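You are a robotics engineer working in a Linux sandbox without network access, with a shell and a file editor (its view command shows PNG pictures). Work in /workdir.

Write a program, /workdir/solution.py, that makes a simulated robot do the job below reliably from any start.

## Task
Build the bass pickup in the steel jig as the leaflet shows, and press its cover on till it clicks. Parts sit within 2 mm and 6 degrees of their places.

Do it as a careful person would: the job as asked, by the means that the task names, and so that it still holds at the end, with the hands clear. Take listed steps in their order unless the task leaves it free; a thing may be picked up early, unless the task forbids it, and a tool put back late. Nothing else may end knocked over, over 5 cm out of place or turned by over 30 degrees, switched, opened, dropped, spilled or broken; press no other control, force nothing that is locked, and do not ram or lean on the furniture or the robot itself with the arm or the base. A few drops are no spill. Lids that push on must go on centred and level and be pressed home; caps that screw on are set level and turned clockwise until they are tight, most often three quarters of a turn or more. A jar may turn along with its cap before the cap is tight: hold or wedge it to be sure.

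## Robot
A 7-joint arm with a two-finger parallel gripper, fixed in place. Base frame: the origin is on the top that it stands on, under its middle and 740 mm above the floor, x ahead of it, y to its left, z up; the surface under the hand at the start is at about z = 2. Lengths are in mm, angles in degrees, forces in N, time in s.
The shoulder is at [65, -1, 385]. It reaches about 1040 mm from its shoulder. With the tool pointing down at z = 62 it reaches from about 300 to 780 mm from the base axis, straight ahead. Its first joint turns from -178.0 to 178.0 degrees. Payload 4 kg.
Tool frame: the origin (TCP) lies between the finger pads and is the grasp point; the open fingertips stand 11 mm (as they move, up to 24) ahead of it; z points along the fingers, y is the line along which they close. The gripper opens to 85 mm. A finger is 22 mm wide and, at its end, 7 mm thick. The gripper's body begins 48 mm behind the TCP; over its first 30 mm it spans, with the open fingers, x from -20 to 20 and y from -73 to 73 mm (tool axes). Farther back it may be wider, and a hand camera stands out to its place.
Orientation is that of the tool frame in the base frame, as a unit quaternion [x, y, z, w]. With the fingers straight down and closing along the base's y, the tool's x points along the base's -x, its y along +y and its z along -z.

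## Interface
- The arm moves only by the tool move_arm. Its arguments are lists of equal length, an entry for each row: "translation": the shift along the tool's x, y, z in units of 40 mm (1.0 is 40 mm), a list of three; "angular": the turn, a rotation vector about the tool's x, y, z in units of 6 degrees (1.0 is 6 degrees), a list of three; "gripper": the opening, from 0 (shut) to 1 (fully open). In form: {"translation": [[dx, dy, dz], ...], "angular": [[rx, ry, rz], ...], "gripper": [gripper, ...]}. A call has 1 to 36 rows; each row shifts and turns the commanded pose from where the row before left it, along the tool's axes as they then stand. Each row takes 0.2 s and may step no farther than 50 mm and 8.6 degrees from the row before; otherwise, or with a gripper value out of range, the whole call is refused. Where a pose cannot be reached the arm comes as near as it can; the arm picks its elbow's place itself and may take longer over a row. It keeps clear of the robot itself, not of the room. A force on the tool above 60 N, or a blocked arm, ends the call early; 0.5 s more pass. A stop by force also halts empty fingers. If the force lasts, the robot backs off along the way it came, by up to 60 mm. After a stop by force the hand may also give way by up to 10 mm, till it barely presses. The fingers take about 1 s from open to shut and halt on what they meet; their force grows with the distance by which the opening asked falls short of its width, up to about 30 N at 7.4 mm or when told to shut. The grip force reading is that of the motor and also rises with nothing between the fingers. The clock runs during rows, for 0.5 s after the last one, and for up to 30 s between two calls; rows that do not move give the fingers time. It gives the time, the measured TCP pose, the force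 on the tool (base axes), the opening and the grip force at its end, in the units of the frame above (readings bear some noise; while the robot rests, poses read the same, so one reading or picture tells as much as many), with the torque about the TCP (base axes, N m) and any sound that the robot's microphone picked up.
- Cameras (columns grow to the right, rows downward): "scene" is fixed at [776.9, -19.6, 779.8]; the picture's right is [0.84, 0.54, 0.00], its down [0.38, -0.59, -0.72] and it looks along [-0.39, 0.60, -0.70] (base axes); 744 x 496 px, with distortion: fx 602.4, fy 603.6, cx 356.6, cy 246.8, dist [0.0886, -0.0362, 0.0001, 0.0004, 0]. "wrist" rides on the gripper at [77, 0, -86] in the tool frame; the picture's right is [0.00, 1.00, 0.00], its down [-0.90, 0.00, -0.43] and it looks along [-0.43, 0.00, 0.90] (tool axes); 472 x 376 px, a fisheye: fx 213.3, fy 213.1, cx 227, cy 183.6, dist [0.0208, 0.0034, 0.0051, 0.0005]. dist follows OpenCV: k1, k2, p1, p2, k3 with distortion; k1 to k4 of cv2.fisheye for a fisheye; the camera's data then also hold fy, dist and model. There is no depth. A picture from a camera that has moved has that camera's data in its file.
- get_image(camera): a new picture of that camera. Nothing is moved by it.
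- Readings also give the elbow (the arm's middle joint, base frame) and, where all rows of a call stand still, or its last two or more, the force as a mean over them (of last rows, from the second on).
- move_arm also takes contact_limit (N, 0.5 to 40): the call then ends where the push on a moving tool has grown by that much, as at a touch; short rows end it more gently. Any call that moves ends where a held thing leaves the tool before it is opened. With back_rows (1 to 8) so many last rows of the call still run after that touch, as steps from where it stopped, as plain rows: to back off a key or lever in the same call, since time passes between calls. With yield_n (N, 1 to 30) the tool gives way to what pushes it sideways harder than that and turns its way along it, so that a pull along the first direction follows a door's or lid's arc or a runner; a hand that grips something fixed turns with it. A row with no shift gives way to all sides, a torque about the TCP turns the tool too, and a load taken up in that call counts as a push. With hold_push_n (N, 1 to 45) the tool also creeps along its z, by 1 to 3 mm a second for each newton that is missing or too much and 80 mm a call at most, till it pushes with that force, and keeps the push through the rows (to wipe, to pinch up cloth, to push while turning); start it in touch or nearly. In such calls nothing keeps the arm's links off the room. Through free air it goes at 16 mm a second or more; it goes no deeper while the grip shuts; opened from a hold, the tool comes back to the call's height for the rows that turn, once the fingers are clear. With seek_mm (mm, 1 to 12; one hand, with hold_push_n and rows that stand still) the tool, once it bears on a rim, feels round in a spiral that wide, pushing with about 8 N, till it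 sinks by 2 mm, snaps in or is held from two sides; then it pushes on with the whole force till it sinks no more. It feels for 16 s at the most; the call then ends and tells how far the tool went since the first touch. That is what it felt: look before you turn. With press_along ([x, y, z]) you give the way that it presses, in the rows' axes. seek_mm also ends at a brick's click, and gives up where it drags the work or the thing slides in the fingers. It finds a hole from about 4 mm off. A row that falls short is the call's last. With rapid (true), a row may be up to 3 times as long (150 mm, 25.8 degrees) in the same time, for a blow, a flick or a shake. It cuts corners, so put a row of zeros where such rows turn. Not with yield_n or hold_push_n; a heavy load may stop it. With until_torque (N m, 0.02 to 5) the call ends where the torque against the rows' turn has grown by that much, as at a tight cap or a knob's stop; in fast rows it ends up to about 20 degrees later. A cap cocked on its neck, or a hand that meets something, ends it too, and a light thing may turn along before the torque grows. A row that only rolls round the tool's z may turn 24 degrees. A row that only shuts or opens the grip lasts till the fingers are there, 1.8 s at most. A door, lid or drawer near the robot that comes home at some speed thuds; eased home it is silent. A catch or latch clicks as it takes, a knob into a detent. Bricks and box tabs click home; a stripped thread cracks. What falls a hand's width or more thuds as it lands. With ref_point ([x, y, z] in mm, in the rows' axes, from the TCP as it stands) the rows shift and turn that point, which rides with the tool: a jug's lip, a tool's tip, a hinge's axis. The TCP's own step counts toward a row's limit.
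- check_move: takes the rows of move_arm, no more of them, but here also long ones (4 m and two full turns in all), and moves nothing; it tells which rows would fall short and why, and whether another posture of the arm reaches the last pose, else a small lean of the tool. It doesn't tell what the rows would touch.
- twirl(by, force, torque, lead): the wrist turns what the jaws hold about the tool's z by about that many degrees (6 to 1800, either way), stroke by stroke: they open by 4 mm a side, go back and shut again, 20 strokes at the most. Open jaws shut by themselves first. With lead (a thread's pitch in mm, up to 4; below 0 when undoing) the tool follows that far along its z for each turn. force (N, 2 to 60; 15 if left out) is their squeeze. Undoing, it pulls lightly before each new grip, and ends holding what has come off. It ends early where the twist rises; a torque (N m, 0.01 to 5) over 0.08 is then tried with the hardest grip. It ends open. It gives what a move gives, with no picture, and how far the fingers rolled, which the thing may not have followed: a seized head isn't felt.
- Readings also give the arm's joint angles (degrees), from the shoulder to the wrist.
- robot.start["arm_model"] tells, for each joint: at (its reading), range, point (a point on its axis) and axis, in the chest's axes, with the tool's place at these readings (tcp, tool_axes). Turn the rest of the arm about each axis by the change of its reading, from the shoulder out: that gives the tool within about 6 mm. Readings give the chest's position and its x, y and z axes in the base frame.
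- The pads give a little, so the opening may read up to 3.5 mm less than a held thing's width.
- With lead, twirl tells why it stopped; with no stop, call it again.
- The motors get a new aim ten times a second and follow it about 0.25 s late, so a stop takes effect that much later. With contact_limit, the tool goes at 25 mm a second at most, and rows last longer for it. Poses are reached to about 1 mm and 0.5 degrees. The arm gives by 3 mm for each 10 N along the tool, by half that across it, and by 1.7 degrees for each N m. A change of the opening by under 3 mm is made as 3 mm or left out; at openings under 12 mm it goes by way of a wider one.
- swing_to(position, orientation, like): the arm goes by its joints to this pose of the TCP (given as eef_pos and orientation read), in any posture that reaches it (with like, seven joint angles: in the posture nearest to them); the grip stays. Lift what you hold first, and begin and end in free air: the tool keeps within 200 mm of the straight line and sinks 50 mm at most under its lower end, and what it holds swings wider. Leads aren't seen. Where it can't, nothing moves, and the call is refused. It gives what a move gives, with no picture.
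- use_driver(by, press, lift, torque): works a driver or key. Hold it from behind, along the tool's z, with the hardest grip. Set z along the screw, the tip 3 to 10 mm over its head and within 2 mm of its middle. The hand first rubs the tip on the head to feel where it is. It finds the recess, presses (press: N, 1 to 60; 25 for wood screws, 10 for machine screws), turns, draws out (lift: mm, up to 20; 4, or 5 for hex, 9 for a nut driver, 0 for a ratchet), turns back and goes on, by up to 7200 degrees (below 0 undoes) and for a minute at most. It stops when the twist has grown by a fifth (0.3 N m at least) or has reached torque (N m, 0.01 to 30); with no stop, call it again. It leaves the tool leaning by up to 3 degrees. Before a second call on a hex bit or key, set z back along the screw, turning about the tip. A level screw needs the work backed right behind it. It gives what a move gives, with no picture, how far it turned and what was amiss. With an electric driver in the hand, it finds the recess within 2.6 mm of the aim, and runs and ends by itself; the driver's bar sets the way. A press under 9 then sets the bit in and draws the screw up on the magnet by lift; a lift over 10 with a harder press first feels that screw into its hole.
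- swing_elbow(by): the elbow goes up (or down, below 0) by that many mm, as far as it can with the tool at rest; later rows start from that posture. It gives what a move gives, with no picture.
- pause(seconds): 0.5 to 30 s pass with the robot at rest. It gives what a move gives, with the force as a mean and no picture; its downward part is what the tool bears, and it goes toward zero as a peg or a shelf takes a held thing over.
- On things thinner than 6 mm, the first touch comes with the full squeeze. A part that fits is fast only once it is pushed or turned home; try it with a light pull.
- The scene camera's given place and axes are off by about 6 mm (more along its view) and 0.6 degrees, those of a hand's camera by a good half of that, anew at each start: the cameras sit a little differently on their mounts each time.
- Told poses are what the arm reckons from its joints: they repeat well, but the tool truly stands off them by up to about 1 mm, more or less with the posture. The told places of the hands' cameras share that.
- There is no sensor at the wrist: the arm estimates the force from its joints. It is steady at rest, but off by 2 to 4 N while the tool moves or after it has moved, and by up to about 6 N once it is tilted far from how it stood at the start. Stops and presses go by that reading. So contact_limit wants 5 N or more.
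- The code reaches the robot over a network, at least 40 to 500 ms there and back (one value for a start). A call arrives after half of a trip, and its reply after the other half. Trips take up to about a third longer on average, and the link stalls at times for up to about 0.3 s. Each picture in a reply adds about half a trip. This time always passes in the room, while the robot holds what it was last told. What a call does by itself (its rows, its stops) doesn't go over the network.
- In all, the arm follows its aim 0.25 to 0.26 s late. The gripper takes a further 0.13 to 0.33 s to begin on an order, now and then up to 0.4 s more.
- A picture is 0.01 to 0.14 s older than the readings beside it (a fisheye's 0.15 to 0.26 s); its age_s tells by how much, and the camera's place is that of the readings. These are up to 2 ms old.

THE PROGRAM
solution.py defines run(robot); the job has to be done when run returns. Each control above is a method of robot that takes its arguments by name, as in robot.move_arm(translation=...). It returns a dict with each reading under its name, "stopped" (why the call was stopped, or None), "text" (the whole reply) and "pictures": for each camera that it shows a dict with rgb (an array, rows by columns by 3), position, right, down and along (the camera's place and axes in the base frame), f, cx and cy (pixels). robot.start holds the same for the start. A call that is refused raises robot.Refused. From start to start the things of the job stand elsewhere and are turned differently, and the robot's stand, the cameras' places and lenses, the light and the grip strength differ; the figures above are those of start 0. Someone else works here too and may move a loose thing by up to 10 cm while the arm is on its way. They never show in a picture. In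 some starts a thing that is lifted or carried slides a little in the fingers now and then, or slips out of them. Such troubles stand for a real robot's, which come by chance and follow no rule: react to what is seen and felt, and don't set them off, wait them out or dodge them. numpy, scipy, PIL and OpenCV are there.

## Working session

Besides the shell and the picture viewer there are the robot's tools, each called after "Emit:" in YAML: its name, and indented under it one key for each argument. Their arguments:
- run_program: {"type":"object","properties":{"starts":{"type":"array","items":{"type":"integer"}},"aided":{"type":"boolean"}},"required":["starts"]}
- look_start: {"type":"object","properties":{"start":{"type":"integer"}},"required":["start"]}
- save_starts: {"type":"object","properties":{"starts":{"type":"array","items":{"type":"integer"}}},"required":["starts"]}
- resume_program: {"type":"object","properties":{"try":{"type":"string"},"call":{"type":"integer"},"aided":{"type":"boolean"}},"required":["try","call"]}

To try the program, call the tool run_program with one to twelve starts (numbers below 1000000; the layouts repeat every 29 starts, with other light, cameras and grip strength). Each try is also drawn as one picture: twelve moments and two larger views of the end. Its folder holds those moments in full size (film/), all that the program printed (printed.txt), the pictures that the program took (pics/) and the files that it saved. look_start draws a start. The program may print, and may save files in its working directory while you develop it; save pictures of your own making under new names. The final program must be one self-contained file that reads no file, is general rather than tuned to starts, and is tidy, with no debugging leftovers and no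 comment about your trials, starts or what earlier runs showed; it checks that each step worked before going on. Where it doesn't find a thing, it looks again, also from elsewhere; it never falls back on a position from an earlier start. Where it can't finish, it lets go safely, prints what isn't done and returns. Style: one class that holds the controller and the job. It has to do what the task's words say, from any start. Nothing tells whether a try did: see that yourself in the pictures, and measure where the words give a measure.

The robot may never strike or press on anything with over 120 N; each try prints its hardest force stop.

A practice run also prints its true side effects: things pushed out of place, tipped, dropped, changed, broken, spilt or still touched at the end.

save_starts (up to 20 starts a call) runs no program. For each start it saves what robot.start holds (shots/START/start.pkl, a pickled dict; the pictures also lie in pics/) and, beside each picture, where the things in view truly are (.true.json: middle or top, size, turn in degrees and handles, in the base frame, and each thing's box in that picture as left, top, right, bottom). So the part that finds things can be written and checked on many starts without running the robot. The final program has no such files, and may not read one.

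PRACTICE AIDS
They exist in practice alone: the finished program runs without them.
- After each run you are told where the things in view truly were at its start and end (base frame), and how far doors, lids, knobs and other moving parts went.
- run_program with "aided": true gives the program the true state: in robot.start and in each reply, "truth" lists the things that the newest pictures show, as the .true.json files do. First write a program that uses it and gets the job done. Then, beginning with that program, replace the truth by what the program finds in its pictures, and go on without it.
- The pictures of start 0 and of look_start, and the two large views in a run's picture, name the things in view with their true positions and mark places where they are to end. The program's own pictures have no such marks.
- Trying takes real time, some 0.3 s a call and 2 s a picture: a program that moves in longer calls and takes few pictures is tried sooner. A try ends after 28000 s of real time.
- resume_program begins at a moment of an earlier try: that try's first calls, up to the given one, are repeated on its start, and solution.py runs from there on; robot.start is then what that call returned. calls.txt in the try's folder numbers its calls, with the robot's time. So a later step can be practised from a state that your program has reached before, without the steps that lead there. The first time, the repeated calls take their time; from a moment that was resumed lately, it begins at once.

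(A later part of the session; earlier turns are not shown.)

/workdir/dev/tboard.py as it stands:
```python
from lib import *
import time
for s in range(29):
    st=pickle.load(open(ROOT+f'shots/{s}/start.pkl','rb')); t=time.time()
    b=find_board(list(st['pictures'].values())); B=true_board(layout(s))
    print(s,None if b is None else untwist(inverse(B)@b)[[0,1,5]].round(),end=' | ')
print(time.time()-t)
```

```bash
cd /workdir && cat src/j_job.py
```

```text
# ---------------------------------------------------------------- the job

def step(seats, base, entry, slide):
    """A leaflet step: the seats in the jig's frame, the part they lie on, how high over its seat
    a part first meets the others, and how far it may slide home by itself."""
    return SimpleNamespace(seats=np.array(seats), base=base, entry=entry, slide=slide)


STEPS = {
    "magnet": step([shift(z=9)], "jig", 6, 2.5),
    "plate": step([shift(z=13.25)], "jig", 8, 1.5),
    "coil": step([shift(0, y, 21) for y in (-ROW_Y, ROW_Y)], "plate", 13, 7),
    "pole": step([shift(x, y, 22) for x, y in BORES], "coil", 15.5, 11),
    "cover": step([shift(z=22.5)], "plate", 17, 1.5),
}
TOUCH = 7.0
LOOSE_HEIGHT = 22.0
LET_GO = 5.5
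PRESS_OPENING = 74.0
MOST_ROUNDS, MOST_SETBACKS = 45, 10


class PickupBuilder:
    """Moves the arm, keeps a picture of the work, and builds the pickup part by part.

    Whatever goes otherwise than planned raises InterruptedError, upon which the work is surveyed anew.
    """

    def __init__(self, robot):
        self.robot, self.reading, self.opening = robot, robot.start, FULL_OPENING
        model = robot.start["arm_model"]
        joints = np.array([*model["point"], model["tcp"]])
        self.shoulder = np.r_[joints[0, :2], joints[1, 2]] + robot.start["chest position"]
        self.links = np.linalg.norm(np.diff(joints[[1, 3, 5, 7]], axis=0), axis=1)
        self.aim = self.tool
        self.mount = self.board = self.area = self.suspects = self.jig = self.held = None
        self.loose, self.built, self.missed, self.touches = [], alone("jig"), [], []
        self.sounds, self.zigzag = "", -1

    # ------------------------------------------------------------ the arm

    @property
    def tool(self):
        return frame(Rotation.from_quat(self.reading["orientation"]).as_matrix(), self.reading["eef_pos"])

    def wrist(self, tools):
        return tools[..., :3, 3] - self.links[2] * tools[..., :3, 2] - self.shoulder

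    def strain(self, tools):
        """How awkward tool poses are for the arm with its elbow up; infinite where it can't take them."""
        wrist, (upper, fore, _) = self.wrist(tools), self.links
        stretch = np.linalg.norm(wrist, axis=-1)
        elbow = np.arccos(np.clip((stretch ** 2 - upper ** 2 - fore ** 2) / (2 * upper * fore), -1, 1))
        pitch = np.arccos(wrist[:, 2] / stretch) - np.arctan2(fore * np.sin(elbow), upper + fore * np.cos(elbow)) + elbow
        hand = inverse(turn("z", heading(wrist)) @ turn("y", np.degrees(pitch))) @ tools
        swivel, bend = np.abs(heading(hand[:, :, 2])), np.degrees(np.arccos(np.clip(hand[:, 2, 2], -1, 1)))
        roll = np.abs(heading(hand[:, 2] * [1, -1, 1, 1]))
        facing = np.abs(wrap(heading(tools[:, :, 0]) - heading(tools[:, :, 3])))
        cost = (0.03 * roll + 0.3 * np.maximum(roll - 90, 0) + 0.5 * np.maximum(stretch - 700, 0)
                + np.maximum(28 - bend, 0) + 0.3 * np.maximum(swivel - 80, 0))
        fine = (stretch > 270) & (stretch < 719) & (bend > 12) & (bend < 110) & (swivel < 130) & (roll < 150) & (facing < 150)
        return np.where(fine, cost, np.inf)

    def within_reach(self, tools):
        """The poses, drawn in toward the arm as far as they are out of its reach."""
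        wrist = self.wrist(tools)
        excess = np.linalg.norm(wrist, axis=-1, keepdims=True) - 721
        return moved(tools, -unit(wrist * [1, 1, 0]) * np.maximum(excess, 0))

    def move(self, poses, opening=None, **options):
        """Runs a row to each pose, with one opening or one for each. False if a touch ended it.

        The arm lands a little off the pose it was told, each time otherwise, so the rows start from
        that commanded pose, which the readings correct only by a share.
        """
        openings = np.broadcast_to(np.minimum(self.opening if opening is None else opening, FULL_OPENING), len(poses))
        self.opening = openings[-1]
        for first in range(0, len(poses), 36):
            stops = np.array([self.aim, *poses[first:first + 36]])
            rows = np.array([untwist(inverse(a) @ b) for a, b in zip(stops, stops[1:])])
            self.reading = self.robot.move_arm(
                translation=(rows[:, :3] / 40).tolist(), angular=(rows[:, 3:] / 6).tolist(),
                gripper=(openings[first:first + 36] / FULL_OPENING).tolist(), **options)
            self.sounds += self.reading.get("heard", "")
            miss, stopped = untwist(inverse(stops[-1]) @ self.tool), self.reading["stopped"]
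            dbg('  move', len(rows), stops[-1][:3, 3], miss, np.int32(self.reading['joint angles']), self.reading['clock'], self.reading['grip_width'], self.reading['wrist_force'], self.reading.get('heard',''), (stopped or '')[:60], [l for l in self.reading['text'].split('\n') if l.split(':')[0] not in self.reading and not l.startswith('joints allow')] or '')
            if "out of reach" in self.reading["text"]:
                stopped = "a pose was out of reach"
            if not stopped:
                free = np.linalg.norm(self.reading["wrist_force"]) < 7
                self.aim = stops[-1] @ twist(0.3 * free * miss)
            elif "as was asked" in stopped:
                way = unit(stops[-1, :3, 3] - stops[(len(stops) - 1) // 2, :3, 3])
                self.aim = moved(stops[-1], way * (way @ (self.tool - stops[-1])[:3, 3]))
                return False
            else:
                self.aim = self.tool
                if self.held or "left the tool" not in stopped:
                    raise InterruptedError(stopped)
                return self.glide(poses[-1], 8)
        return True

    def glide(self, target, step=15.0, **options):
        return self.move(line(self.aim, target, step, angle=min(2 * step, 6)), **options)

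    def creep(self, near, target, force=TOUCH, **options):
        """Goes to the nearer pose, then slowly on to the target. False if a touch of that force ended it."""
        return self.move([*line(self.aim, near, 5, angle=4), *line(near, target, 1.3)], contact_limit=force, **options)

    def rise(self, height):
        self.glide(self.within_reach(moved(self.aim, height * UP)), height / 4)

    def grip(self, opening):
        self.move([self.aim], opening)
        return self.reading["grip_width"]

    def lift_elbow(self):
        """Turning the hand makes the elbow sink sideways; this raises it again."""
        if abs(self.reading["joint angles"][2]) > 35:
            self.reading = self.robot.swing_elbow(by=250)
            self.aim = self.tool
            dbg('  elbow', np.int32(self.reading['joint angles']), self.reading['clock'], self.reading['stopped'])

    def probe(self):
        """The points of the hand and its load that must stay clear of things."""
        points = hand_points(self.reading["grip_width"])
        if self.held:
            points = np.vstack([points, carry(self.held.hold, ROUGH_SKINS[self.held.look])])
        return points

    def travel(self, target, opening=None):
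        """Up, across and down to a pose, no higher than the hand and its load need to be."""
        start, roll = self.aim, self.reading["joint angles"][6]
        across = line(start, target, 32, roll=roll)
        rise = 0.0
        if self.suspects is not None:
            points = np.vstack([self.probe(), hand_points(opening or self.opening)])
            heights = np.maximum(cv2.dilate(self.heights()[1], np.ones((7, 7))), self.board[2, 3] + LOOSE_HEIGHT)
            rise = np.clip(10 - clearance(self.area, heights, line(start, target, 6, 3, roll), points).min(), 0, 130)
        path = across
        if rise > 2:
            up, over = line(start, moved(start, rise * UP), 25), moved(across, rise * UP)
            path = np.concatenate([up, up[-1:], over, over[-1:], line(over[-1], target, 25)])
        if opening is not None and len(path) < (wait := int(abs(opening - self.reading["grip_width"]) / 15) + 2):
            path = np.concatenate([path, [target] * (wait - len(path))])
        self.move(self.within_reach(path), opening)
        self.lift_elbow()

    # ------------------------------------------------------------ seeing

    def look(self):
        view = make_view(self.robot.get_image(camera="wrist")["pictures"]["wrist"], self.reading)
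        view.mount = MOUNT if self.mount is None else self.mount
        if self.held:
            view.held = [(view.tool @ self.held.hold, SHAPES[self.held.look].blocks)]
        return view

    def viewpoint(self, camera, bearing):
        """The tool pose that puts the camera at a place, leaning no more than the arm's reach asks."""
        tools = hand_down(bearing) @ turn("y", np.arange(0, 41, 5))
        tools[:, :3, 3] = camera - tools[:, :3, :3] @ MOUNT[:3, 3]
        return self.within_reach(tools[np.argmin(np.maximum(np.linalg.norm(self.wrist(tools), axis=1), 715))])

    def bodies(self, without=None):
        """All that stands on the table as (look, pose)."""
        stack = [] if self.jig is None else [(kind, self.jig @ seat) for kind, seat in self.built]
        return stack + [(part.look, part.pose) for part in self.loose if part is not without]

    def heights(self, without=None):
        """Two height maps: of what is known to be there, and of that with what is suspected."""
        ground = cv2.dilate(ground_height(self.board, self.area.points), np.ones((2, 2)))
        firm = np.maximum(ground, body_heights(self.area, self.bodies(without)))
        return firm, np.maximum(firm, self.suspects)

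    def seek_board(self):
        """Finds the board in the first pictures, or else in new ones with the arm swung aside."""
        self.board = find_board(self.robot.start["pictures"].values())
        for swing in (35, -70, -35, 70):
            if self.board is None:
                self.glide(turn("z", swing) @ self.aim, 30)
                self.board = find_board([self.robot.get_image(camera=name)["pictures"][name] for name in ("scene", "wrist")])
        if self.board is None:
            raise InterruptedError("the board was not found")

    def survey(self):
        """Flies over the board, each time on the other zigzag, and finds the jig and the loose parts."""
        views, self.zigzag = [], -self.zigzag
        for along, across, opening in zip(range(-190, 211, 80), (-65, 65) * 3, (85, 60, 30, 55, 30, 60)):
            place = carry(self.board, [along, self.zigzag * across, 254])
            self.travel(self.viewpoint(place, heading(self.board[:, 0])), None if self.held else opening)
            views.append(self.look())
        if self.mount is None:
            self.mount = calibrate(views)
        for view in views:
            view.mount, view.colours = self.mount, colours(view)
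        self.board, _ = fit(alone("board"), self.board, views, (15, 15, 2, 0.01, 0.01, 3), (16, 12, 8, 5, 3, 2))
        self.area = chart(self.board, 380, 320, 2)
        if self.jig is not None and not self.measure_jig(views):
            self.jig = None
        wanted = {kind: len(self.empty_seats(kind)) - bool(self.held and self.held.kind == kind) for kind in STEPS}
        found = find_parts(views, self.board, self.area, {"jig": self.jig is None, **wanted}, self.jig)
        jigs, self.loose = ([part for part in found if (part.kind == "jig") == wish] for wish in (True, False))
        self.jig = jigs[0].pose if jigs else self.jig
        self.suspects = suspected_heights(views, self.board, self.area, self.bodies())
        self.loose = [part for part in self.loose if part.kind != "pole" or self.suspects[cells(self.area, part.pose[:3, 3])] < 60]
        dbg('survey', ' '.join('%s %d,%d,%d t%d %.2f;' % (p.look, *p.pose[:3, 3], tilt(p.pose), p.merit) for p in found))
        if self.jig is None:
            raise InterruptedError("the jig was not found")
        if jigs:
            self.inspect_jig()

    def inspect_jig(self):
        """Measures a newly found jig closely from two sides; what is built in it tells which way round it lies."""
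        views, outward = [], heading(self.jig[:, 3])
        for side in (-50, 50):
            bearing = turn("z", outward + side)
            camera = self.jig[:3, 3] + carry(bearing, [45, 0, 150 if len(self.built) == 1 and not self.held else 190])
            self.travel(self.viewpoint(camera, outward + side))
            views.append(self.look())
        self.jig, score = max((fit(self.built, self.jig @ turn("z", way), views, (2, 2, 2, 3, 3, 2)) for way in (0, 180)),
                              key=lambda found: found[1])
        dbg(' inspected', round(score, 2), self.jig[:3, 3], tilt(self.jig))
        if score < 0.4:
            self.jig = None
            raise InterruptedError("the jig is not where it was")

    def measure_jig(self, views):
        """Corrects the jig's place by the views. False if they don't show it there."""
        pose, score = fit(self.built, self.jig, views, (1, 1, 0.3, 0.1, 0.1, 1), (3, 2, 1.5, 1.5), views[0].held)
        dbg(' jig', round(score, 2), untwist(inverse(self.jig) @ pose))
        if score > 0.4:
            self.jig = pose
        return score > 0.4

    def measure_hold(self, view):
        """Measures how the held part sits in the fingers, which hide too much of a pole piece."""
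        held = self.held
        if held.kind != "pole":
            members, middle = [(held.look, frame(held.hold[:3, :3]))], view.tool @ frame(place=held.hold[:3, 3])
            pose, score = locate(members, middle, view, (2, 0.6, 1.5, 3, 4, 2), (4, 1, 4, 6, 10, 3))
            dbg(' hold', round(score, 2), untwist(inverse(middle) @ pose))
            if score > 0.4:
                held.hold = inverse(view.tool) @ pose @ members[0][1]
                view.held = [(view.tool @ held.hold, SHAPES[held.look].blocks)]

    def sight(self, part):
        """Measures a loose part anew from close by."""
        view, scatter = self.look(), LOOKS[part.look][2]
        others = [(pose, SHAPES[look].blocks) for look, pose in self.bodies(part)]
        least = 0.35 if part.kind == "pole" else 0.5
        pose, score = locate(alone(part.look), part.pose, view, np.minimum(scatter, (2, 2, 1, 3, 3, 3)), scatter, others,
                             least + (0.2 if part.look in STEPS and part.kind != "pole" else 0.07))
        dbg(' sighted', part.look, round(score, 2), untwist(inverse(part.pose) @ pose))
        if part.kind == "pole":
            view.colours = colours(view)
            score *= pole_colour(part.look, pose, [view], "ground") < 0.6
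        if score < least:
            raise InterruptedError(f"the {part.kind} is not where it was")
        part.pose = pose

    def empty_seats(self, kind):
        """The seats of a kind that are still free, in the jig's frame, each as the part under it truly lies."""
        plan, filled = STEPS[kind], [pose[:3, 3] for other, pose in self.built if other == kind]
        seats = [seat for seat in plan.seats if all(np.linalg.norm(seat[:3, 3] - place) > 5 for place in filled)]
        bases = [pose for other, pose in self.built if other == plan.base != "jig"]
        for index, seat in enumerate(seats if bases else []):
            under = [min(poses, key=lambda pose: abs(pose[1, 3] - seat[1, 3])) for poses in (bases, STEPS[plan.base].seats)]
            seats[index] = under[0] @ inverse(under[1]) @ seat
        return seats

    # ------------------------------------------------------------ planning

    def placing_costs(self, tools, width, maps, most_drop):
        """For tool poses that hold a part at its goal: how much higher the hand must let go, and the cost."""
        firm, wary = maps
        points = hand_points(width + LET_GO)
        drops = np.maximum(0.8 - clearance(self.area, firm, tools, points), 0)
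        intrusion = -clearance(self.area, wary, tools, points) - drops
        costs = self.strain(tools) + 1.5 * drops + np.where(intrusion > 0, 25 + 0.5 * intrusion, 0)
        return drops, np.where(drops <= most_drop, costs, np.inf)

    def plan_seating(self, kind, hold, width, maps):
        """The best way to put a held part in an empty seat: the cost, the seat, and the part's turn in it."""
        turns = turn("z", np.arange(0, 360, 15 if kind == "pole" else 180))
        seats = np.array(self.empty_seats(kind)[:1 if kind == "pole" else 2])
        tools = (self.jig @ seats[:, None] @ turns @ inverse(hold)).reshape(-1, 4, 4)
        costs = self.placing_costs(tools, width, maps, STEPS[kind].slide)[1]
        costs += 0.2 * np.degrees(np.arccos(np.clip(-tools[:, 2, 2], -1, 1)))
        seat, way = divmod(costs.argmin(), len(turns))
        return costs.min(), seats[seat], turns[way]

    def plan_grasp(self, part, near=None):
        """The grasp that suits both where the part lies and where it goes next, unlike those that missed; or None."""
        (firm, wary), (best_bite, least_bite, margin), choices = self.heights(part), GRIPS[part.look], []
        for base, extra in grip_frames(part):
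            half = np.abs(inverse(base)[:3, :3] @ part.pose[:3, :3]).round(3) @ SHAPES[part.look].half
            half = SHAPES["pole"].half if part.look == "pole" else half
            tools, costs = grasp_choices(part, base, half)
            costs = costs + extra + self.strain(tools) + sum(30 * np.exp(-apart(tools, tool) / 15) for tool in self.missed)
            if near is not None:
                costs += 0.15 * apart(tools, near)
            keep = np.argsort(costs)[:min(np.isfinite(costs).sum(), 1500)]
            tools, costs, width = tools[keep], costs[keep], 2 * half[1]
            for slack, narrow in ((13, 0), (6, 8)) if len(keep) else ():
                opening = min(width + slack, FULL_OPENING)
                points, up = hand_points(width, opening), approach(tools)
                room = [clearance(self.area, heights, tools, points) for heights in (firm, wary)]
                for rise in (np.maximum(margin - free, 0) / up[:, 2] for free in room):
                    raised = moved(tools, up * rise[:, None])
                    holds = inverse(raised) @ (face_up(part.pose) if part.look in STEPS else part.pose)
                    (depth, grip), intrusion = bite(raised, base, half), min(margin, 0) - 0.01 - room[1] - rise
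                    total = costs + narrow + 2 * np.maximum(best_bite - depth, 0) + 4 * np.maximum(5 - grip, 0) ** 2
                    total += np.where(intrusion > 0, 25 + 0.5 * intrusion, 0)
                    if part.look == "lying pole":
                        total += self.righting_costs(holds)
                    total[depth < least_bite] = np.inf
                    choices += [SimpleNamespace(tool=raised[i], hold=holds[i], opening=opening, width=width, cost=total[i])
                                for i in np.argsort(total)[:40] if np.isfinite(total[i])]
        choices = sorted(choices, key=lambda grasp: grasp.cost)[:100]
        for grasp in choices if part.look in STEPS else ():
            grasp.cost += min(self.plan_seating(part.kind, grasp.hold, grasp.width, (firm, wary))[0], 45)
        return min(choices, key=lambda grasp: grasp.cost, default=None)

    @staticmethod
    def righting_costs(holds):
        """How badly each grasp of a lying pole suits standing it up by leaning the hand the other way."""
        down = holds[:, :3, 0] * np.sign(holds[:, 2:3, 0])
        foot = np.sum(holds[:, :3, 3] * down, axis=1) + 10
        drop = np.maximum((down @ hand_points(9.5, 15).T).max(axis=1) + 0.8 - foot, 0)
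        length = held_length(holds)
        return np.where((drop < 5) & (length >= 4), 2 * drop + 3 * np.maximum(8 - length, 0), np.inf)

    def plan_parking(self):
        """A tool pose that stands the held part on a free spot within easy reach, and the drop; or None."""
        look, hold, half = self.held.look, self.held.hold, SHAPES[self.held.kind].half
        stances, height, most_drop = turn("x", np.array([0])), half[2], 5
        if look == "lying pole":
            stances = turn("y", np.array([90 * np.sign(hold[2, 0])]))
        elif look == "lying coil":
            stances, height = turn("x", np.array([48, -48])), 12.5
        maps = self.heights()
        spots = carry(self.board, grid(range(-210, 211, 15), range(-90, 91, 15), [0]))
        spots[:, 2] = ground_height(self.board, spots) + height
        radius = np.linalg.norm((spots - self.shoulder)[:, :2], axis=1)
        yaws = turn("z", heading(self.board[:, 0]) + np.arange(0, 360, 30))
        places = (frame(place=spots[(radius > 330) & (radius < 690)])[:, None] @ yaws).reshape(-1, 4, 4)
        patch = grid(*(np.linspace(-h - 16, h + 16, int(h / 2.5) + 7) for h in half[:2]), [-height])
        floor = maps[1][cells(self.area, carry(places, patch))]
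        places = places[np.abs(floor - places[:, 2:3, 3] + height).max(axis=1) < 1]
        tools = (places[:, None] @ stances).reshape(-1, 4, 4) @ inverse(hold)
        tools = tools[(tools[:, 2, 2] < -0.45) & np.isfinite(self.strain(tools))]
        if not len(tools):
            return None
        drops, costs = self.placing_costs(tools, self.held.width, maps, most_drop)
        costs += 0.04 * np.linalg.norm(tools[:, :3, 3] - self.tool[:3, 3], axis=1)
        costs += 0.04 * np.abs(wrap(heading(tools[:, :, 0]) - heading(self.tool[:, 0])))
        best = costs.argmin()
        return (tools[best], drops[best]) if np.isfinite(costs[best]) else None
```

```bash
cd /workdir && cat src/k_job.py dev/hook.py
```

```text
    # ------------------------------------------------------------ handling

    def pick(self, part, grasp):
        """Takes a loose part and lifts it."""
        for _ in range(3):
            self.travel(moved(grasp.tool, 45 * approach(grasp.tool)), grasp.opening)
            self.sight(part)
            planned, grasp = grasp.tool, self.plan_grasp(part, grasp.tool)
            if grasp is None:
                raise InterruptedError(f"there is no room to grasp the {part.kind}")
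            if apart(grasp.tool, planned) < 18:
                break
        else:
            raise InterruptedError(f"the {part.kind} could not be made out")
        dbg(' grasp', untwist(inverse(part.pose @ turn('x', 180)) @ grasp.tool), grasp.opening, round(grasp.cost))
        up = approach(grasp.tool)
        self.glide(moved(grasp.tool, (GRIPS[part.look][0] + 8) * up), 10, opening=grasp.opening)
        self.glide(grasp.tool, 2.5, contact_limit=TOUCH)
        if (self.tool - grasp.tool)[:3, 3] @ up > 2 or not -4.5 < self.grip(0) - grasp.width < 2.5:
            self.missed.append(grasp.tool)
            self.release(grasp.opening)
            raise InterruptedError(f"the fingers missed the {part.kind}")
        off = untwist(inverse(grasp.tool) @ self.tool)
        self.loose = [other for other in self.loose if other is not part]
        self.held = SimpleNamespace(kind=part.kind, look=part.look, hold=shift(-off[0], 0, -off[2]) @ grasp.hold, width=grasp.width)
        self.rise(25)
        if not self.holding():
            self.missed.append(grasp.tool)
            raise InterruptedError(f"the {part.kind} slipped")

    def holding(self):
        return self.reading["grip_width"] > self.held.width - 5

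    def release(self, opening, height=40):
        self.grip(opening)
        self.held = None
        self.glide(self.within_reach(moved(self.aim, height * approach(self.aim))), 8)

    def park(self):
        """Sets the held part down where and how it can be taken better."""
        plan = self.plan_parking()
        if plan is None:
            raise InterruptedError(f"there is no room to set the {self.held.kind} down")
        tool, drop = plan
        dbg(' park', tool[:3, 3], lean_and_bearing(tool), drop)
        self.travel(moved(tool, (drop + 20) * UP))
        self.glide(moved(tool, (drop or -1) * UP), 1.5, contact_limit=TOUCH)
        held, pose = self.held, self.tool @ self.held.hold
        self.release(held.width + LET_GO)
        pose = turn("z", heading(pose[:, 0]))
        pose[:3, 3] = (tool @ held.hold)[:3, 3]
        pose[2, 3] = ground_height(self.board, pose[:3, 3]) + SHAPES[held.kind].half[2]
        self.loose.insert(0, SimpleNamespace(kind=held.kind, look=held.kind, pose=pose))

    def lower(self, seat, way):
        """Lowers the held part into a seat, trying around it where it catches. False if it won't go in."""
        held, plan = self.held, STEPS[self.held.kind]

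        def goal(height, aside=(0, 0)):
            return self.jig @ seat @ shift(*aside, height) @ way @ inverse(held.hold)

        self.travel(goal(plan.entry + 9))
        for aside in ((0, 0), (0, 0), (1, 0), (-1, 0), (0, 1), (0, -1)):
            for _ in range(3):
                view = self.look()
                self.measure_hold(view)
                if not self.measure_jig([view]):
                    raise InterruptedError("the jig is not where it was")
                if apart(self.aim, goal(plan.entry + 9)) < 4:
                    break
                self.glide(goal(plan.entry + 9), 5)
            drop = self.placing_costs(goal(0)[None], held.width, self.heights(), np.inf)[0][0]
            if drop > plan.slide + 2:
                return False
            self.creep(goal(plan.entry + 3, aside), goal(drop - 1.6, aside))
            if held.kind != "pole":
                self.measure_hold(self.look())
            if not self.holding():
                raise InterruptedError(f"the {held.kind} slipped")
            lying = inverse(self.jig @ seat) @ self.tool @ held.hold
            gap = carry(lying, grid((-1, 1), [0], [0]) * SHAPES[held.kind].half)[:, 2].max()
            dbg(' seat', held.kind, 'drop', round(drop, 1), 'gap', round(gap, 1), untwist(lying @ inverse(way)))
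            if gap < max(drop, 2) + 2 and np.abs(lying[:2, 3]).max() < 2.2:
                return True
            self.glide(goal(plan.entry + 9), 5)
        return False

    def above(self, top, opening, bearings):
        """The easiest of the tool poses, turned by these angles, whose fingertips stand squarely on a face."""
        tools = top @ turn("z", np.array(bearings)) @ turn("x", 180) @ shift(z=-fingertip(opening))
        return tools[np.argmin(np.minimum(self.strain(tools), 500) + 0.1 * apart(tools, self.aim))]

    def withdraw_to(self, tool, opening):
        """Draws the open fingers off what they have set down, and brings them over to a pose at a new opening."""
        clear = self.within_reach(moved(self.aim, 26 * approach(self.aim)))
        away, over = line(self.aim, clear, 8), line(clear, tool, 12, roll=self.reading["joint angles"][6])
        wait = [tool] * max(int(abs(opening - self.opening) / 15) + 1 - len(over), 0)
        self.move([*away, *over, *wait], [self.opening] * len(away) + [opening] * (len(over) + len(wait)))

    def feel_home(self, tool):
        """Pushes lightly with the shut fingers on a part's top, and tells how much higher it is than it should be."""
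        self.creep(tool @ shift(z=-3.5), tool @ shift(z=6))
        height = -(inverse(tool) @ self.tool)[2, 3]
        error = height - np.median([-1, *self.touches])
        dbg(' felt', round(height, 1), round(error, 1))
        if abs(error) < 1.5:
            self.touches.append(height)
        return error

    def press_cover(self, tool):
        """Presses on both ends of the cover till it clicks. False if it doesn't."""
        for force in (28, 34, 40):
            self.creep(tool @ shift(z=-4), tool @ shift(z=26), force)
            self.glide(tool @ shift(z=-6), 5)
            if "snap" in self.sounds:
                return True
        return False

    def install(self, seat):
        """Lets go of the lowered part, pushes it home and checks it; one that sits amiss counts as loose again."""
        kind, half, self.sounds = self.held.kind, SHAPES[self.held.kind].half, ""
        opening, bearings = (PRESS_OPENING, (90, -90)) if kind == "cover" else (0, range(0, 360, 15))
        self.grip(self.held.width + LET_GO)
        self.held = None
        tool = self.above(self.jig @ seat @ shift(z=half[2]), opening, bearings)
        self.withdraw_to(tool @ shift(z=-18), opening)
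        pose, placed = self.jig @ seat, True
        if kind != "pole":
            view = self.look()
            self.measure_jig([view])
            pose, score = locate(alone(kind), self.jig @ seat, view, (1, 1, 0.3, 0.2, 0.2, 1), (5, 5, 3, 5, 5, 4))
            off = untwist(inverse(self.jig @ seat) @ pose)
            placed = score > 0.5 and np.abs(off[:2]).max() < 2.5 and np.abs(off[2:]).max() < 3.5
            dbg(' seated', round(score, 2), off)
        if placed and kind == "cover":
            placed = self.press_cover(self.above(self.jig @ seat @ shift(z=half[2]), opening, bearings))
        elif placed:
            error = self.feel_home(tool)
            if error < -3:
                raise InterruptedError(f"the {kind} is not in its seat")
            placed, pose = error < (1.5 if self.touches else 2.5), pose @ shift(z=max(error, 0) * (error >= 1.5))
        if placed:
            self.built.append((kind, inverse(self.jig) @ pose))
        else:
            print(f"The {kind} sits amiss and is taken out again.")
            self.loose.insert(0, SimpleNamespace(kind=kind, look=kind, pose=pose))

    def add_part(self, kind):
        """Brings one part of a kind a stage nearer to its seat."""
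        if not self.held:
            parts = sorted((part for part in self.loose if part.kind == kind), key=lambda part: part.look != kind)
            choice = next(((part, grasp) for part in parts if (grasp := self.plan_grasp(part))), None)
            if choice is None:
                raise InterruptedError(f"there is no room to grasp the {kind}" if parts else f"no {kind} was found")
            self.pick(*choice)
        if self.held.look == kind:
            cost, seat, way = self.plan_seating(kind, self.held.hold, self.held.width, self.heights())
            if np.isfinite(cost) and self.lower(seat, way):
                return self.install(seat)
        self.park()

    def take_stock(self):
        """Finds out from the start, or after a setback, what is in the hand and what lies where."""
        if self.board is None:
            self.seek_board()
        else:
            self.rise(30)
        if self.held and not self.holding():
            self.held = None
        self.survey()

    def leave(self):
        """Sets down what is still held and takes the hand clear."""
        if self.held and self.holding():
            with contextlib.suppress(InterruptedError, self.robot.Refused):
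                self.park()
        self.held = None
        with contextlib.suppress(InterruptedError, self.robot.Refused):
            self.rise(80)

    def build(self):
        setbacks, informed = 0, False
        for _ in range(MOST_ROUNDS):
            missing = [kind for kind in STEPS if self.empty_seats(kind)]
            if not missing or setbacks > MOST_SETBACKS:
                break
            try:
                if not informed:
                    self.take_stock()
                    informed = True
                dbg('STEP', missing[0], len(self.empty_seats(missing[0])), self.reading['clock'], self)
                self.add_part(missing[0])
            except (InterruptedError, self.robot.Refused) as trouble:
                print(f"Setback: {trouble}.")
                dbg('SETBACK', trouble)
                setbacks, informed = setbacks + 1, False
        self.leave()
        missing = [f"{len(self.empty_seats(kind))} x {kind}" for kind in STEPS if self.empty_seats(kind)]
        print("Not fitted: " + ", ".join(missing) + "." if missing else "The pickup is built and its cover has clicked.")


def run(robot):
    PickupBuilder(robot).build()
import pickle as _pickle, traceback as _tb, time as _time, glob as _glob
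_calls=[0]
class _Tap:
    def __init__(s,robot):
        s._r=robot; s.Refused=robot.Refused; s.start=robot.start; s._f=open('tap.pkl','wb'); s._put('start',{},robot.start)
    def _put(s,name,kw,reply):
        if isinstance(reply,dict):
            reply=dict(reply)
            if reply.get('pictures'): reply['pictures']={k:{**p,'rgb':cv2.imencode('.png',p['rgb'])[1]} for k,p in reply['pictures'].items()}
        _pickle.dump((name,kw,reply),s._f); s._f.flush()
    def __getattr__(s,name):
        def call(**kw):
            _calls[0]+=1
            if _calls[0]>650: raise KeyError('DEV CAP on calls')
            try: reply=getattr(s._r,name)(**kw)
            except s.Refused as e: s._put(name,kw,'REFUSED '+str(e)); raise
            s._put(name,kw,reply); return reply
        return call
_run=run
_log=None
def dbg(*a):
    if isinstance(a[-1],PickupBuilder):
        st={k:v for k,v in a[-1].__dict__.items() if k not in('robot','area')}
        st['reading']={k:v for k,v in st['reading'].items() if k!='pictures'}; st['suspects']=st['suspects'].astype(np.float16)
        _pickle.dump(st,open('state_%d.pkl'%_calls[0],'wb')); a=a[:-1]
    print('%d'%_calls[0],*a,file=_log,flush=True)
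def restored(robot,name,call):
    job=PickupBuilder(robot); job.__dict__.update(_pickle.load(open(_glob.glob(f'/workdir/runs/{name}*/state_{call}.pkl')[0],'rb')))
    job.area=chart(job.board,380,320,2); job.suspects=job.suspects.astype(np.float32); _calls[0]=call
    return job
def run(robot):
    global _log
    _log=open('dbg.txt','w'); np.set_printoptions(precision=2,suppress=True,linewidth=200)
    try: _run(_Tap(robot))
    except Exception: _tb.print_exc(limit=-3)
```

Emit:
run_program:
  starts: [69,71,74,75,76,79,84,60]
  aided: true

```text
start 69: the program ran to its end; ended at 480 s after 246 calls; force stops 0; side effects: none; picture: runs/016_start69/film.png
truly, at the start (base frame, mm): pickup jig middle [466.0, 462.0, 23.0], turned -3.0 degrees; bar magnet middle [295.0, 365.0, 21.0], turned 90.0 degrees; base plate middle [246.0, 524.0, 18.0], turned 84.0 degrees; wound coil middle [478.0, 733.0, 17.0], turned 43.0 degrees; wound coil middle [395.0, 695.0, 17.0], turned 90.0 degrees; pole piece middle [456.0, 572.0, 20.0], turned -112.0 degrees; pole piece middle [427.0, 549.0, 20.0], turned -150.0 degrees; pole piece middle [339.0, 388.0, 20.0], turned -85.0 degrees; pole piece middle [500.0, 542.0, 12.0], turned 19.0 degrees; pole piece middle [234.0, 430.0, 7.0], turned 90.0 degrees; pole piece middle [235.0, 370.0, 7.0], turned -90.0 degrees; pole piece middle [334.0, 437.0, 20.0], turned 133.0 degrees; pole piece middle [451.0, 317.0, 21.0], turned 92.0 degrees; bass pickup cover middle [304.0, 629.0, 18.0], turned 4.0 degrees; pick tin middle [422.0, 155.0, 30.0], turned 90.0 degrees; polish bottle middle [430.0, 230.0, 52.0], turned 90.0 degrees
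truly, at the end (base frame, mm): pickup jig middle [467.0, 462.0, 23.0], turned -2.0 degrees; base plate middle [467.0, 462.0, 34.0], turned -2.0 degrees; pole piece middle [458.0, 474.0, 38.0], turned -173.0 degrees; pole piece middle [477.0, 473.0, 38.0], turned 155.0 degrees; pole piece middle [496.0, 472.0, 38.0], turned -95.0 degrees; pole piece middle [495.0, 450.0, 38.0], turned 80.0 degrees; pole piece middle [439.0, 474.0, 38.0], turned -47.0 degrees; pole piece middle [438.0, 453.0, 38.0], turned 140.0 degrees; pole piece middle [476.0, 451.0, 38.0], turned 125.0 degrees; pole piece middle [457.0, 452.0, 38.0], turned 139.0 degrees; bass pickup cover middle [467.0, 462.0, 38.0], turned -2.0 degrees; blue job board middle [365.0, 530.0, 10.0], turned 90.0 degrees; polish bottle middle [430.0, 230.0, 52.0], turned 90.0 degrees; fret oil bottle middle [499.0, 230.0, 43.0], turned 90.0 degrees; wax jar middle [499.0, 155.0, 25.0], turned 90.0 degrees; pick tin middle [422.0, 155.0, 30.0], turned 90.0 degrees
Setback: stopped in row 5: the held thing left the tool; the commanded pose is now the measured one.
The pickup is built and its cover has clicked.

start 71: the program ran to its end; ended at 419 s after 189 calls; force stops 0; side effects: none; picture: runs/016_start71/film.png
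truly, at the start (base frame, mm): pickup jig middle [348.0, 611.0, 23.0], turned -89.0 degrees; bar magnet middle [245.0, 415.0, 21.0], turned 90.0 degrees; base plate middle [258.0, 589.0, 23.0], turned -95.0 degrees; wound coil middle [449.0, 516.0, 9.0], turned -99.0 degrees; wound coil middle [419.0, 673.0, 17.0], turned -97.0 degrees; pole piece middle [356.0, 332.0, 7.0], turned 180.0 degrees; pole piece middle [182.0, 560.0, 12.0], turned 45.0 degrees; pole piece middle [203.0, 459.0, 20.0], turned -7.0 degrees; pole piece middle [176.0, 658.0, 12.0], turned 35.0 degrees; pole piece middle [215.0, 490.0, 20.0], turned 50.0 degrees; pole piece middle [287.0, 471.0, 20.0], turned -35.0 degrees; pole piece middle [186.0, 355.0, 12.0], turned -81.0 degrees; pole piece middle [329.0, 725.0, 20.0], turned 177.0 degrees; bass pickup cover middle [323.0, 781.0, 18.0], turned -166.0 degrees; orange duster middle [230.0, 218.0, 22.0], its own corners [[181.0, 186.0, 1.0], [155.0, 258.0, 3.0], [275.0, 188.0, 31.0], [295.0, 145.0, 1.0]], 20% lying open; polish bottle middle [380.0, 280.0, 52.0], turned 90.0 degrees
truly, at the end (base frame, mm): pickup jig middle [348.0, 611.0, 23.0], turned -89.0 degrees; bar magnet middle [348.0, 612.0, 25.0], turned 91.0 degrees; base plate middle [283.0, 594.0, 16.0], turned -89.0 degrees; wound coil middle [449.0, 516.0, 9.0], turned -99.0 degrees; wound coil middle [419.0, 673.0, 17.0], turned -97.0 degrees; pole piece middle [356.0, 332.0, 7.0], turned 180.0 degrees; pole piece middle [182.0, 560.0, 12.0], turned 45.0 degrees; pole piece middle [203.0, 459.0, 20.0], turned -7.0 degrees; pole piece middle [176.0, 658.0, 12.0], turned 35.0 degrees; pole piece middle [215.0, 490.0, 20.0], turned 50.0 degrees; pole piece middle [287.0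, 471.0, 20.0], turned -35.0 degrees; pole piece middle [186.0, 355.0, 12.0], turned -81.0 degrees; pole piece middle [329.0, 725.0, 20.0], turned 177.0 degrees; bass pickup cover middle [323.0, 781.0, 18.0], turned -166.0 degrees; blue job board middle [315.0, 580.0, 10.0], turned 90.0 degrees; maple caddy middle [315.0, 958.0, 13.0], turned 90.0 degrees
Setback: the fingers missed the plate.
Setback: the fingers missed the plate.
Setback: the fingers missed the plate.
Setback: there is no room to grasp the plate.
Setback: there is no room to grasp the plate.
Setback: there is no room to grasp the plate.
Setback: there is no room to grasp the plate.
Setback: there is no room to grasp the plate.
Setback: the plate is not where it was.
Setback: no plate was found.
Setback: there is no room to grasp the plate.
Not fitted: 1 x plate, 2 x coil, 8 x pole, 1 x cover.

start 74: the program ran to its end; ended at 371 s after 195 calls; force stops 0; side effects: bp cover is still touched; picture: runs/016_start74/film.png
truly, at the start (base frame, mm): pickup jig middle [412.0, 559.0, 23.0], turned -52.0 degrees; bar magnet middle [245.0, 415.0, 21.0], turned 90.0 degrees; base plate middle [288.0, 543.0, 16.0], turned -89.0 degrees; wound coil middle [376.0, 681.0, 17.0], turned 20.0 degrees; wound coil middle [194.0, 575.0, 16.0], turned 50.0 degrees; pole piece middle [227.0, 329.0, 12.0], turned 138.0 degrees; pole piece middle [179.0, 479.0, 12.0], turned -100.0 degrees; pole piece middle [431.0, 747.0, 20.0], turned 73.0 degrees; pole piece middle [176.0, 393.0, 12.0], turned -45.0 degrees; pole piece middle [176.0, 664.0, 12.0], turned -93.0 degrees; pole piece middle [389.0, 321.0, 12.0], turned 3.0 degrees; pole piece middle [325.0, 449.0, 20.0], turned -86.0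 degrees; pole piece middle [449.0, 421.0, 12.0], turned -136.0 degrees; bass pickup cover middle [290.0, 760.0, 18.0], turned -159.0 degrees; wax jar middle [449.0, 205.0, 25.0], turned 90.0 degrees; fret oil bottle middle [449.0, 280.0, 43.0], turned 90.0 degrees
truly, at the end (base frame, mm): pickup jig middle [412.0, 559.0, 23.0], turned -52.0 degrees; bar magnet middle [413.0, 559.0, 25.0], turned 128.0 degrees; base plate middle [307.0, 542.0, 16.0], turned -98.0 degrees; wound coil middle [376.0, 681.0, 17.0], turned 20.0 degrees; wound coil middle [194.0, 575.0, 16.0], turned 50.0 degrees; pole piece middle [227.0, 329.0, 12.0], turned 138.0 degrees; pole piece middle [179.0, 479.0, 12.0], turned -100.0 degrees; pole piece middle [431.0, 747.0, 20.0], turned 73.0 degrees; pole piece middle [176.0, 393.0, 12.0], turned -45.0 degrees; pole piece middle [176.0, 664.0, 12.0], turned -93.0 degrees; pole piece middle [389.0, 321.0, 12.0], turned 3.0 degrees; pole piece middle [325.0, 449.0, 20.0], turned -86.0 degrees; pole piece middle [449.0, 421.0, 12.0], turned -136.0 degrees; bass pickup cover middle [249.0, 733.0, 208.0], turned -90.0 degrees; blue job board middle [315.0, 580.0, 10.0], turned 90.0 degrees; maple caddy middle [315.0, 958.0, 13.0], turned 90.0 degrees
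Setback: the fingers missed the plate.
Setback: the fingers missed the plate.
Setback: the plate is not where it was.
Setback: the plate is not where it was.
Setback: the plate could not be made out.
Setback: the plate is not where it was.
Setback: no plate was found.
Setback: there is no room to set the plate down.
Setback: there is no room to set the plate down.
Setback: there is no room to set the plate down.
Setback: there is no room to set the plate down.
Not fitted: 1 x plate, 2 x coil, 8 x pole, 1 x cover.

start 75: the program ran to its end; ended at 515 s after 225 calls; force stops 0; side effects: none; picture: runs/016_start75/film.png
truly, at the start (base frame, mm): pickup jig middle [689.0, 60.0, 23.0], turned 45.0 degrees; bar magnet middle [502.0, 14.0, 21.0], turned 45.0 degrees; base plate middle [641.0, 224.0, 18.0], turned -81.0 degrees; wound coil middle [833.0, 62.0, 14.0], turned -156.0 degrees; wound coil middle [884.0, 166.0, 17.0], turned -97.0 degrees; pole piece middle [693.0, -79.0, 7.0], turned -134.0 degrees; pole piece middle [793.0, 10.0, 12.0], turned -134.0 degrees; pole piece middle [545.0, -9.0, 20.0], turned -160.0 degrees; pole piece middle [561.0, -136.0, 20.0], turned -124.0 degrees; pole piece middle [530.0, -59.0, 20.0], turned 113.0 degrees; pole piece middle [728.0, 175.0, 20.0], turned -123.0 degrees; pole piece middle [737.0, -42.0, 12.0], turned -46.0 degrees; pole piece middle [489.0, -89.0, 7.0], turned -45.0 degrees; bass pickup cover middle [794.0, 230.0, 18.0], turned 154.0 degrees; blue job board middle [668.0, 81.0, 10.0], turned 45.0 degrees; polish bottle middle [502.0, -177.0, 52.0], turned 45.0 degrees
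truly, at the end (base frame, mm): pickup jig middle [690.0, 60.0, 23.0], turned 45.0 degrees; base plate middle [690.0, 61.0, 34.0], turned -135.0 degrees; pole piece middle [663.0, 49.0, 38.0], turned 165.0 degrees; pole piece middle [703.0, 89.0, 38.0], turned -136.0 degrees; pole piece middle [676.0, 62.0, 38.0], turned -123.0 degrees; pole piece middle [690.0, 75.0, 38.0], turned -58.0 degrees; pole piece middle [691.0, 47.0, 38.0], turned 156.0 degrees; pole piece middle [705.0, 60.0, 38.0], turned -90.0 degrees; pole piece middle [718.0, 73.0, 38.0], turned -74.0 degrees; pole piece middle [678.0, 33.0, 38.0], turned 134.0 degrees; bass pickup cover middle [690.0, 61.0, 38.0], turned -135.0 degrees; blue job board middle [669.0, 82.0, 10.0], turned 45.0 degrees; polish bottle middle [502.0, -177.0, 52.0], turned 45.0 degrees; fret oil bottle middle [551.0, -225.0, 43.0], turned 45.0 degrees; pick tin middle [443.0, -224.0, 30.0], turned 45.0 degrees; orange duster middle [352.0, -115.0, 22.0], its own corners [[295.0, -102.0, 1.0], [327.0, -33.0, 3.0], [363.0, -167.0, 31.0], [346.0, -212.0, 1.0]], 20% lying open
The pickup is built and its cover has clicked.

start 76: the program ran to its end; ended at 311 s after 195 calls; force stops 0; side effects: bp coil is still touched; picture: runs/016_start76/film.png
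truly, at the start (base frame, mm): pickup jig middle [395.0, 530.0, 23.0], turned 90.0 degrees; bar magnet middle [295.0, 365.0, 21.0], turned 90.0 degrees; base plate middle [260.0, 486.0, 22.0], turned -88.0 degrees; wound coil middle [504.0, 728.0, 14.0], turned -151.0 degrees; wound coil middle [395.0, 695.0, 17.0], turned 90.0 degrees; pole piece middle [495.0, 321.0, 7.0], turned 90.0 degrees; pole piece middle [328.0, 272.0, 12.0], turned 10.0 degrees; pole piece middle [299.0, 631.0, 20.0], turned -147.0 degrees; pole piece middle [466.0, 550.0, 20.0], turned 55.0 degrees; pole piece middle [333.0, 600.0, 20.0], turned -16.0 degrees; pole piece middle [329.0, 346.0, 20.0], turned -174.0 degrees; pole piece middle [371.0, 403.0, 20.0], turned 89.0 degrees; pole piece middle [504.0, 525.0, 12.0], turned 3.0 degrees; bass pickup cover middle [315.0, 695.0, 18.0], turned 90.0 degrees; fret oil bottle middle [499.0, 230.0, 43.0], turned 90.0 degrees; polish bottle middle [430.0, 230.0, 52.0], turned 90.0 degrees
truly, at the end (base frame, mm): pickup jig middle [395.0, 530.0, 23.0], turned 90.0 degrees; bar magnet middle [396.0, 530.0, 25.0], turned 90.0 degrees; base plate middle [395.0, 531.0, 34.0], turned -90.0 degrees; wound coil middle [299.0, 650.0, 227.0], turned -90.0 degrees; wound coil middle [406.0, 531.0, 37.0], turned 90.0 degrees; pole piece middle [495.0, 321.0, 7.0], turned 90.0 degrees; pole piece middle [328.0, 272.0, 12.0], turned 10.0 degrees; pole piece middle [299.0, 631.0, 20.0], turned -147.0 degrees; pole piece middle [466.0, 550.0, 20.0], turned 55.0 degrees; pole piece middle [333.0, 600.0, 20.0], turned -16.0 degrees; pole piece middle [329.0, 346.0, 20.0], turned -174.0 degrees; pole piece middle [371.0, 403.0, 20.0], turned 89.0 degrees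; pole piece middle [504.0, 525.0, 12.0], turned 3.0 degrees; bass pickup cover middle [315.0, 695.0, 18.0], turned 90.0 degrees; blue job board middle [365.0, 530.0, 10.0], turned 90.0 degrees; maple caddy middle [365.0, 908.0, 13.0], turned 90.0 degrees
Setback: there is no room to set the coil down.
Setback: there is no room to set the coil down.
Setback: there is no room to set the coil down.
Setback: there is no room to set the coil down.
Setback: there is no room to set the coil down.
Setback: there is no room to set the coil down.
Setback: there is no room to set the coil down.
Setback: there is no room to set the coil down.
Setback: there is no room to set the coil down.
Setback: there is no room to set the coil down.
Setback: there is no room to set the coil down.
Not fitted: 1 x coil, 8 x pole, 1 x cover.

start 79: the program ran to its end; ended at 589 s after 305 calls; force stops 0; side effects: none; picture: runs/016_start79/film.png
truly, at the start (base frame, mm): pickup jig middle [345.0, 580.0, 23.0], turned 90.0 degrees; bar magnet middle [245.0, 415.0, 21.0], turned 90.0 degrees; base plate middle [233.0, 580.0, 24.0], turned 90.0 degrees; wound coil middle [442.0, 667.0, 15.0], turned 175.0 degrees; wound coil middle [375.0, 805.0, 17.0], turned 178.0 degrees; pole piece middle [248.0, 349.0, 20.0], turned 179.0 degrees; pole piece middle [295.0, 427.0, 20.0], turned -120.0 degrees; pole piece middle [180.0, 555.0, 12.0], turned 53.0 degrees; pole piece middle [354.0, 473.0, 20.0], turned -112.0 degrees; pole piece middle [420.0, 607.0, 20.0], turned 106.0 degrees; pole piece middle [443.0, 366.0, 12.0], turned -51.0 degrees; pole piece middle [320.0, 461.0, 20.0], turned 37.0 degrees; pole piece middle [269.0, 674.0, 20.0], turned 115.0 degrees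; bass pickup cover middle [254.0, 785.0, 18.0], turned 76.0 degrees; polish bottle middle [380.0, 280.0, 52.0], turned 90.0 degrees; fret oil bottle middle [449.0, 280.0, 43.0], turned 90.0 degrees
truly, at the end (base frame, mm): pickup jig middle [345.0, 580.0, 23.0], turned 90.0 degrees; base plate middle [345.0, 581.0, 34.0], turned 90.0 degrees; pole piece middle [357.0, 571.0, 38.0], turned -153.0 degrees; pole piece middle [356.0, 610.0, 38.0], turned -90.0 degrees; pole piece middle [335.0, 552.0, 38.0], turned -2.0 degrees; pole piece middle [335.0, 591.0, 38.0], turned -104.0 degrees; pole piece middle [357.0, 553.0, 38.0], turned 101.0 degrees; pole piece middle [335.0, 571.0, 38.0], turned -44.0 degrees; pole piece middle [357.0, 591.0, 38.0], turned 78.0 degrees; pole piece middle [335.0, 609.0, 38.0], turned 105.0 degrees; bass pickup cover middle [345.0, 581.0, 38.0], turned 90.0 degrees; blue job board middle [315.0, 580.0, 10.0], turned 90.0 degrees; polish bottle middle [380.0, 280.0, 52.0], turned 90.0 degrees; fret oil bottle middle [449.0, 280.0, 43.0], turned 90.0 degrees; pick tin middle [372.0, 205.0, 30.0], turned 90.0 degrees; orange duster middle [230.0, 218.0, 22.0], its own corners [[181.0, 186.0, 1.0], [155.0, 258.0, 3.0], [275.0, 188.0, 31.0], [295.0, 145.0, 1.0]], 20% lying open
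Setback: there is no room to set the coil down.
Setback: there is no room to set the coil down.
Setback: there is no room to set the coil down.
Setback: there is no room to set the coil down.
Setback: there is no room to set the coil down.
Setback: there is no room to set the coil down.
Setback: there is no room to set the coil down.
Setback: stopped in row 6: the held thing left the tool; the commanded pose is now the measured one.
The pickup is built and its cover has clicked.

start 84: the program ran to its end; ended at 426 s after 242 calls; force stops 0; side effects: none; picture: runs/016_start84/film.png
truly, at the start (base frame, mm): pickup jig middle [430.0, 502.0, 23.0], turned -102.0 degrees; bar magnet middle [295.0, 365.0, 21.0], turned 90.0 degrees; base plate middle [283.0, 530.0, 24.0], turned 90.0 degrees; wound coil middle [489.0, 693.0, 15.0], turned -134.0 degrees; wound coil middle [367.0, 720.0, 17.0], turned 152.0 degrees; pole piece middle [348.0, 458.0, 20.0], turned -92.0 degrees; pole piece middle [341.0, 403.0, 20.0], turned 53.0 degrees; pole piece middle [333.0, 604.0, 20.0], turned 122.0 degrees; pole piece middle [253.0, 357.0, 20.0], turned -13.0 degrees; pole piece middle [479.0, 317.0, 20.0], turned 68.0 degrees; pole piece middle [230.0, 569.0, 12.0], turned -136.0 degrees; pole piece middle [346.0, 283.0, 12.0], turned -67.0 degrees; pole piece middle [373.0, 337.0, 20.0], turned -82.0 degrees; bass pickup cover middle [260.0, 723.0, 18.0], turned 141.0 degrees; polish bottle middle [430.0, 230.0, 52.0], turned 90.0 degrees; fret oil bottle middle [499.0, 230.0, 43.0], turned 90.0 degrees
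truly, at the end (base frame, mm): pickup jig middle [431.0, 502.0, 23.0], turned -102.0 degrees; base plate middle [430.0, 503.0, 34.0], turned 78.0 degrees; pole piece middle [442.0, 510.0, 38.0], turned -110.0 degrees; pole piece middle [414.0, 477.0, 38.0], turned 67.0 degrees; pole piece middle [425.0, 533.0, 38.0], turned 89.0 degrees; pole piece middle [446.0, 529.0, 38.0], turned -80.0 degrees; pole piece middle [439.0, 491.0, 38.0], turned 54.0 degrees; pole piece middle [418.0, 496.0, 38.0], turned -133.0 degrees; pole piece middle [422.0, 514.0, 38.0], turned -6.0 degrees; pole piece middle [435.0, 473.0, 38.0], turned -81.0 degrees; bass pickup cover middle [430.0, 503.0, 38.0], turned 78.0 degrees; blue job board middle [365.0, 530.0, 10.0], turned 90.0 degrees; polish bottle middle [430.0, 230.0, 52.0], turned 90.0 degrees; fret oil bottle middle [499.0, 230.0, 43.0], turned 90.0 degrees; pick tin middle [422.0, 155.0, 30.0], turned 90.0 degrees; wax jar middle [499.0, 155.0, 25.0], turned 90.0 degrees
The coil sits amiss and is taken out again.
The pickup is built and its cover has clicked.

start 60: the program ran to its end; ended at 388 s after 220 calls; force stops 0; side effects: none; picture: runs/016_start60/film.png
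truly, at the start (base frame, mm): pickup jig middle [548.0, 131.0, 23.0], turned 45.0 degrees; bar magnet middle [361.0, 85.0, 21.0], turned 45.0 degrees; base plate middle [425.0, 215.0, 21.0], turned 121.0 degrees; wound coil middle [779.0, 211.0, 14.0], turned -91.0 degrees; wound coil middle [654.0, 101.0, 15.0], turned -69.0 degrees; pole piece middle [554.0, -10.0, 12.0], turned 128.0 degrees; pole piece middle [324.0, 107.0, 20.0], turned -115.0 degrees; pole piece middle [310.0, 45.0, 20.0], turned -147.0 degrees; pole piece middle [379.0, 158.0, 20.0], turned 117.0 degrees; pole piece middle [576.0, 8.0, 12.0], turned 136.0 degrees; pole piece middle [541.0, 261.0, 20.0], turned -48.0 degrees; pole piece middle [367.0, 30.0, 20.0], turned 156.0 degrees; pole piece middle [461.0, -17.0, 20.0], turned -121.0 degrees; bass pickup cover middle [677.0, 311.0, 18.0], turned -28.0 degrees; blue job board middle [527.0, 152.0, 10.0], turned 45.0 degrees; polish bottle middle [361.0, -106.0, 52.0], turned 45.0 degrees
truly, at the end (base frame, mm): pickup jig middle [549.0, 131.0, 23.0], turned 45.0 degrees; base plate middle [549.0, 131.0, 34.0], turned 45.0 degrees; pole piece middle [550.0, 117.0, 38.0], turned -176.0 degrees; pole piece middle [564.0, 130.0, 38.0], turned -121.0 degrees; pole piece middle [537.0, 103.0, 38.0], turned -128.0 degrees; pole piece middle [535.0, 132.0, 38.0], turned 93.0 degrees; pole piece middle [522.0, 119.0, 38.0], turned 103.0 degrees; pole piece middle [577.0, 143.0, 38.0], turned -26.0 degrees; pole piece middle [548.0, 145.0, 38.0], turned 133.0 degrees; pole piece middle [562.0, 159.0, 38.0], turned -22.0 degrees; bass pickup cover middle [549.0, 131.0, 38.0], turned 45.0 degrees; blue job board middle [527.0, 152.0, 10.0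], turned 45.0 degrees; polish bottle middle [361.0, -106.0, 52.0], turned 45.0 degrees; fret oil bottle middle [409.0, -155.0, 43.0], turned 45.0 degrees; pick tin middle [302.0, -153.0, 30.0], turned 45.0 degrees; orange duster middle [211.0, -44.0, 22.0], its own corners [[154.0, -32.0, 1.0], [186.0, 37.0, 3.0], [221.0, -96.0, 31.0], [205.0, -142.0, 1.0]], 20% lying open
The pickup is built and its cover has clicked.
```

```bash
cd /workdir/dev && nproc && python tboard.py 2>&1 | tail -40
```

```text
2
0 [0. 3. 0.] | 1 [16.  3.  3.] | 2 [  0. -12.   0.] | 3 [-6. -1.  0.] | 4 [10. -1.  0.] | 5 [-8.  5.  0.] | 6 [ 0. 13.  0.] | 7 [ 2. -5.  0.] | 8 [-16.  -1.   0.] | 9 [ 0. -5.  0.] | 10 [-8. -1.  0.] | 11 [ 6. -3.  0.] | 12 [ 6. -9.  0.] | 13 [-4.  3.  0.] | 14 [-6. -3.  0.] | 15 [-10.   5.   0.] | 16 [4. 3. 0.] | 17 [-9. -4.  0.] | 18 [-10.   5.   0.] | 19 [ 6. 13.  0.] | 20 [ 4. -5.  0.] | 21 [-4. -5.  0.] | 22 [-2.  5.  0.] | 23 [10.  7.  0.] | 24 [  6. -13.   0.] | 25 [14. -5.  0.] | 26 [-2. -3.  0.] | 27 [10.  7.  0.] | 28 [-4. -5.  0.] | 0.24579071998596191
```

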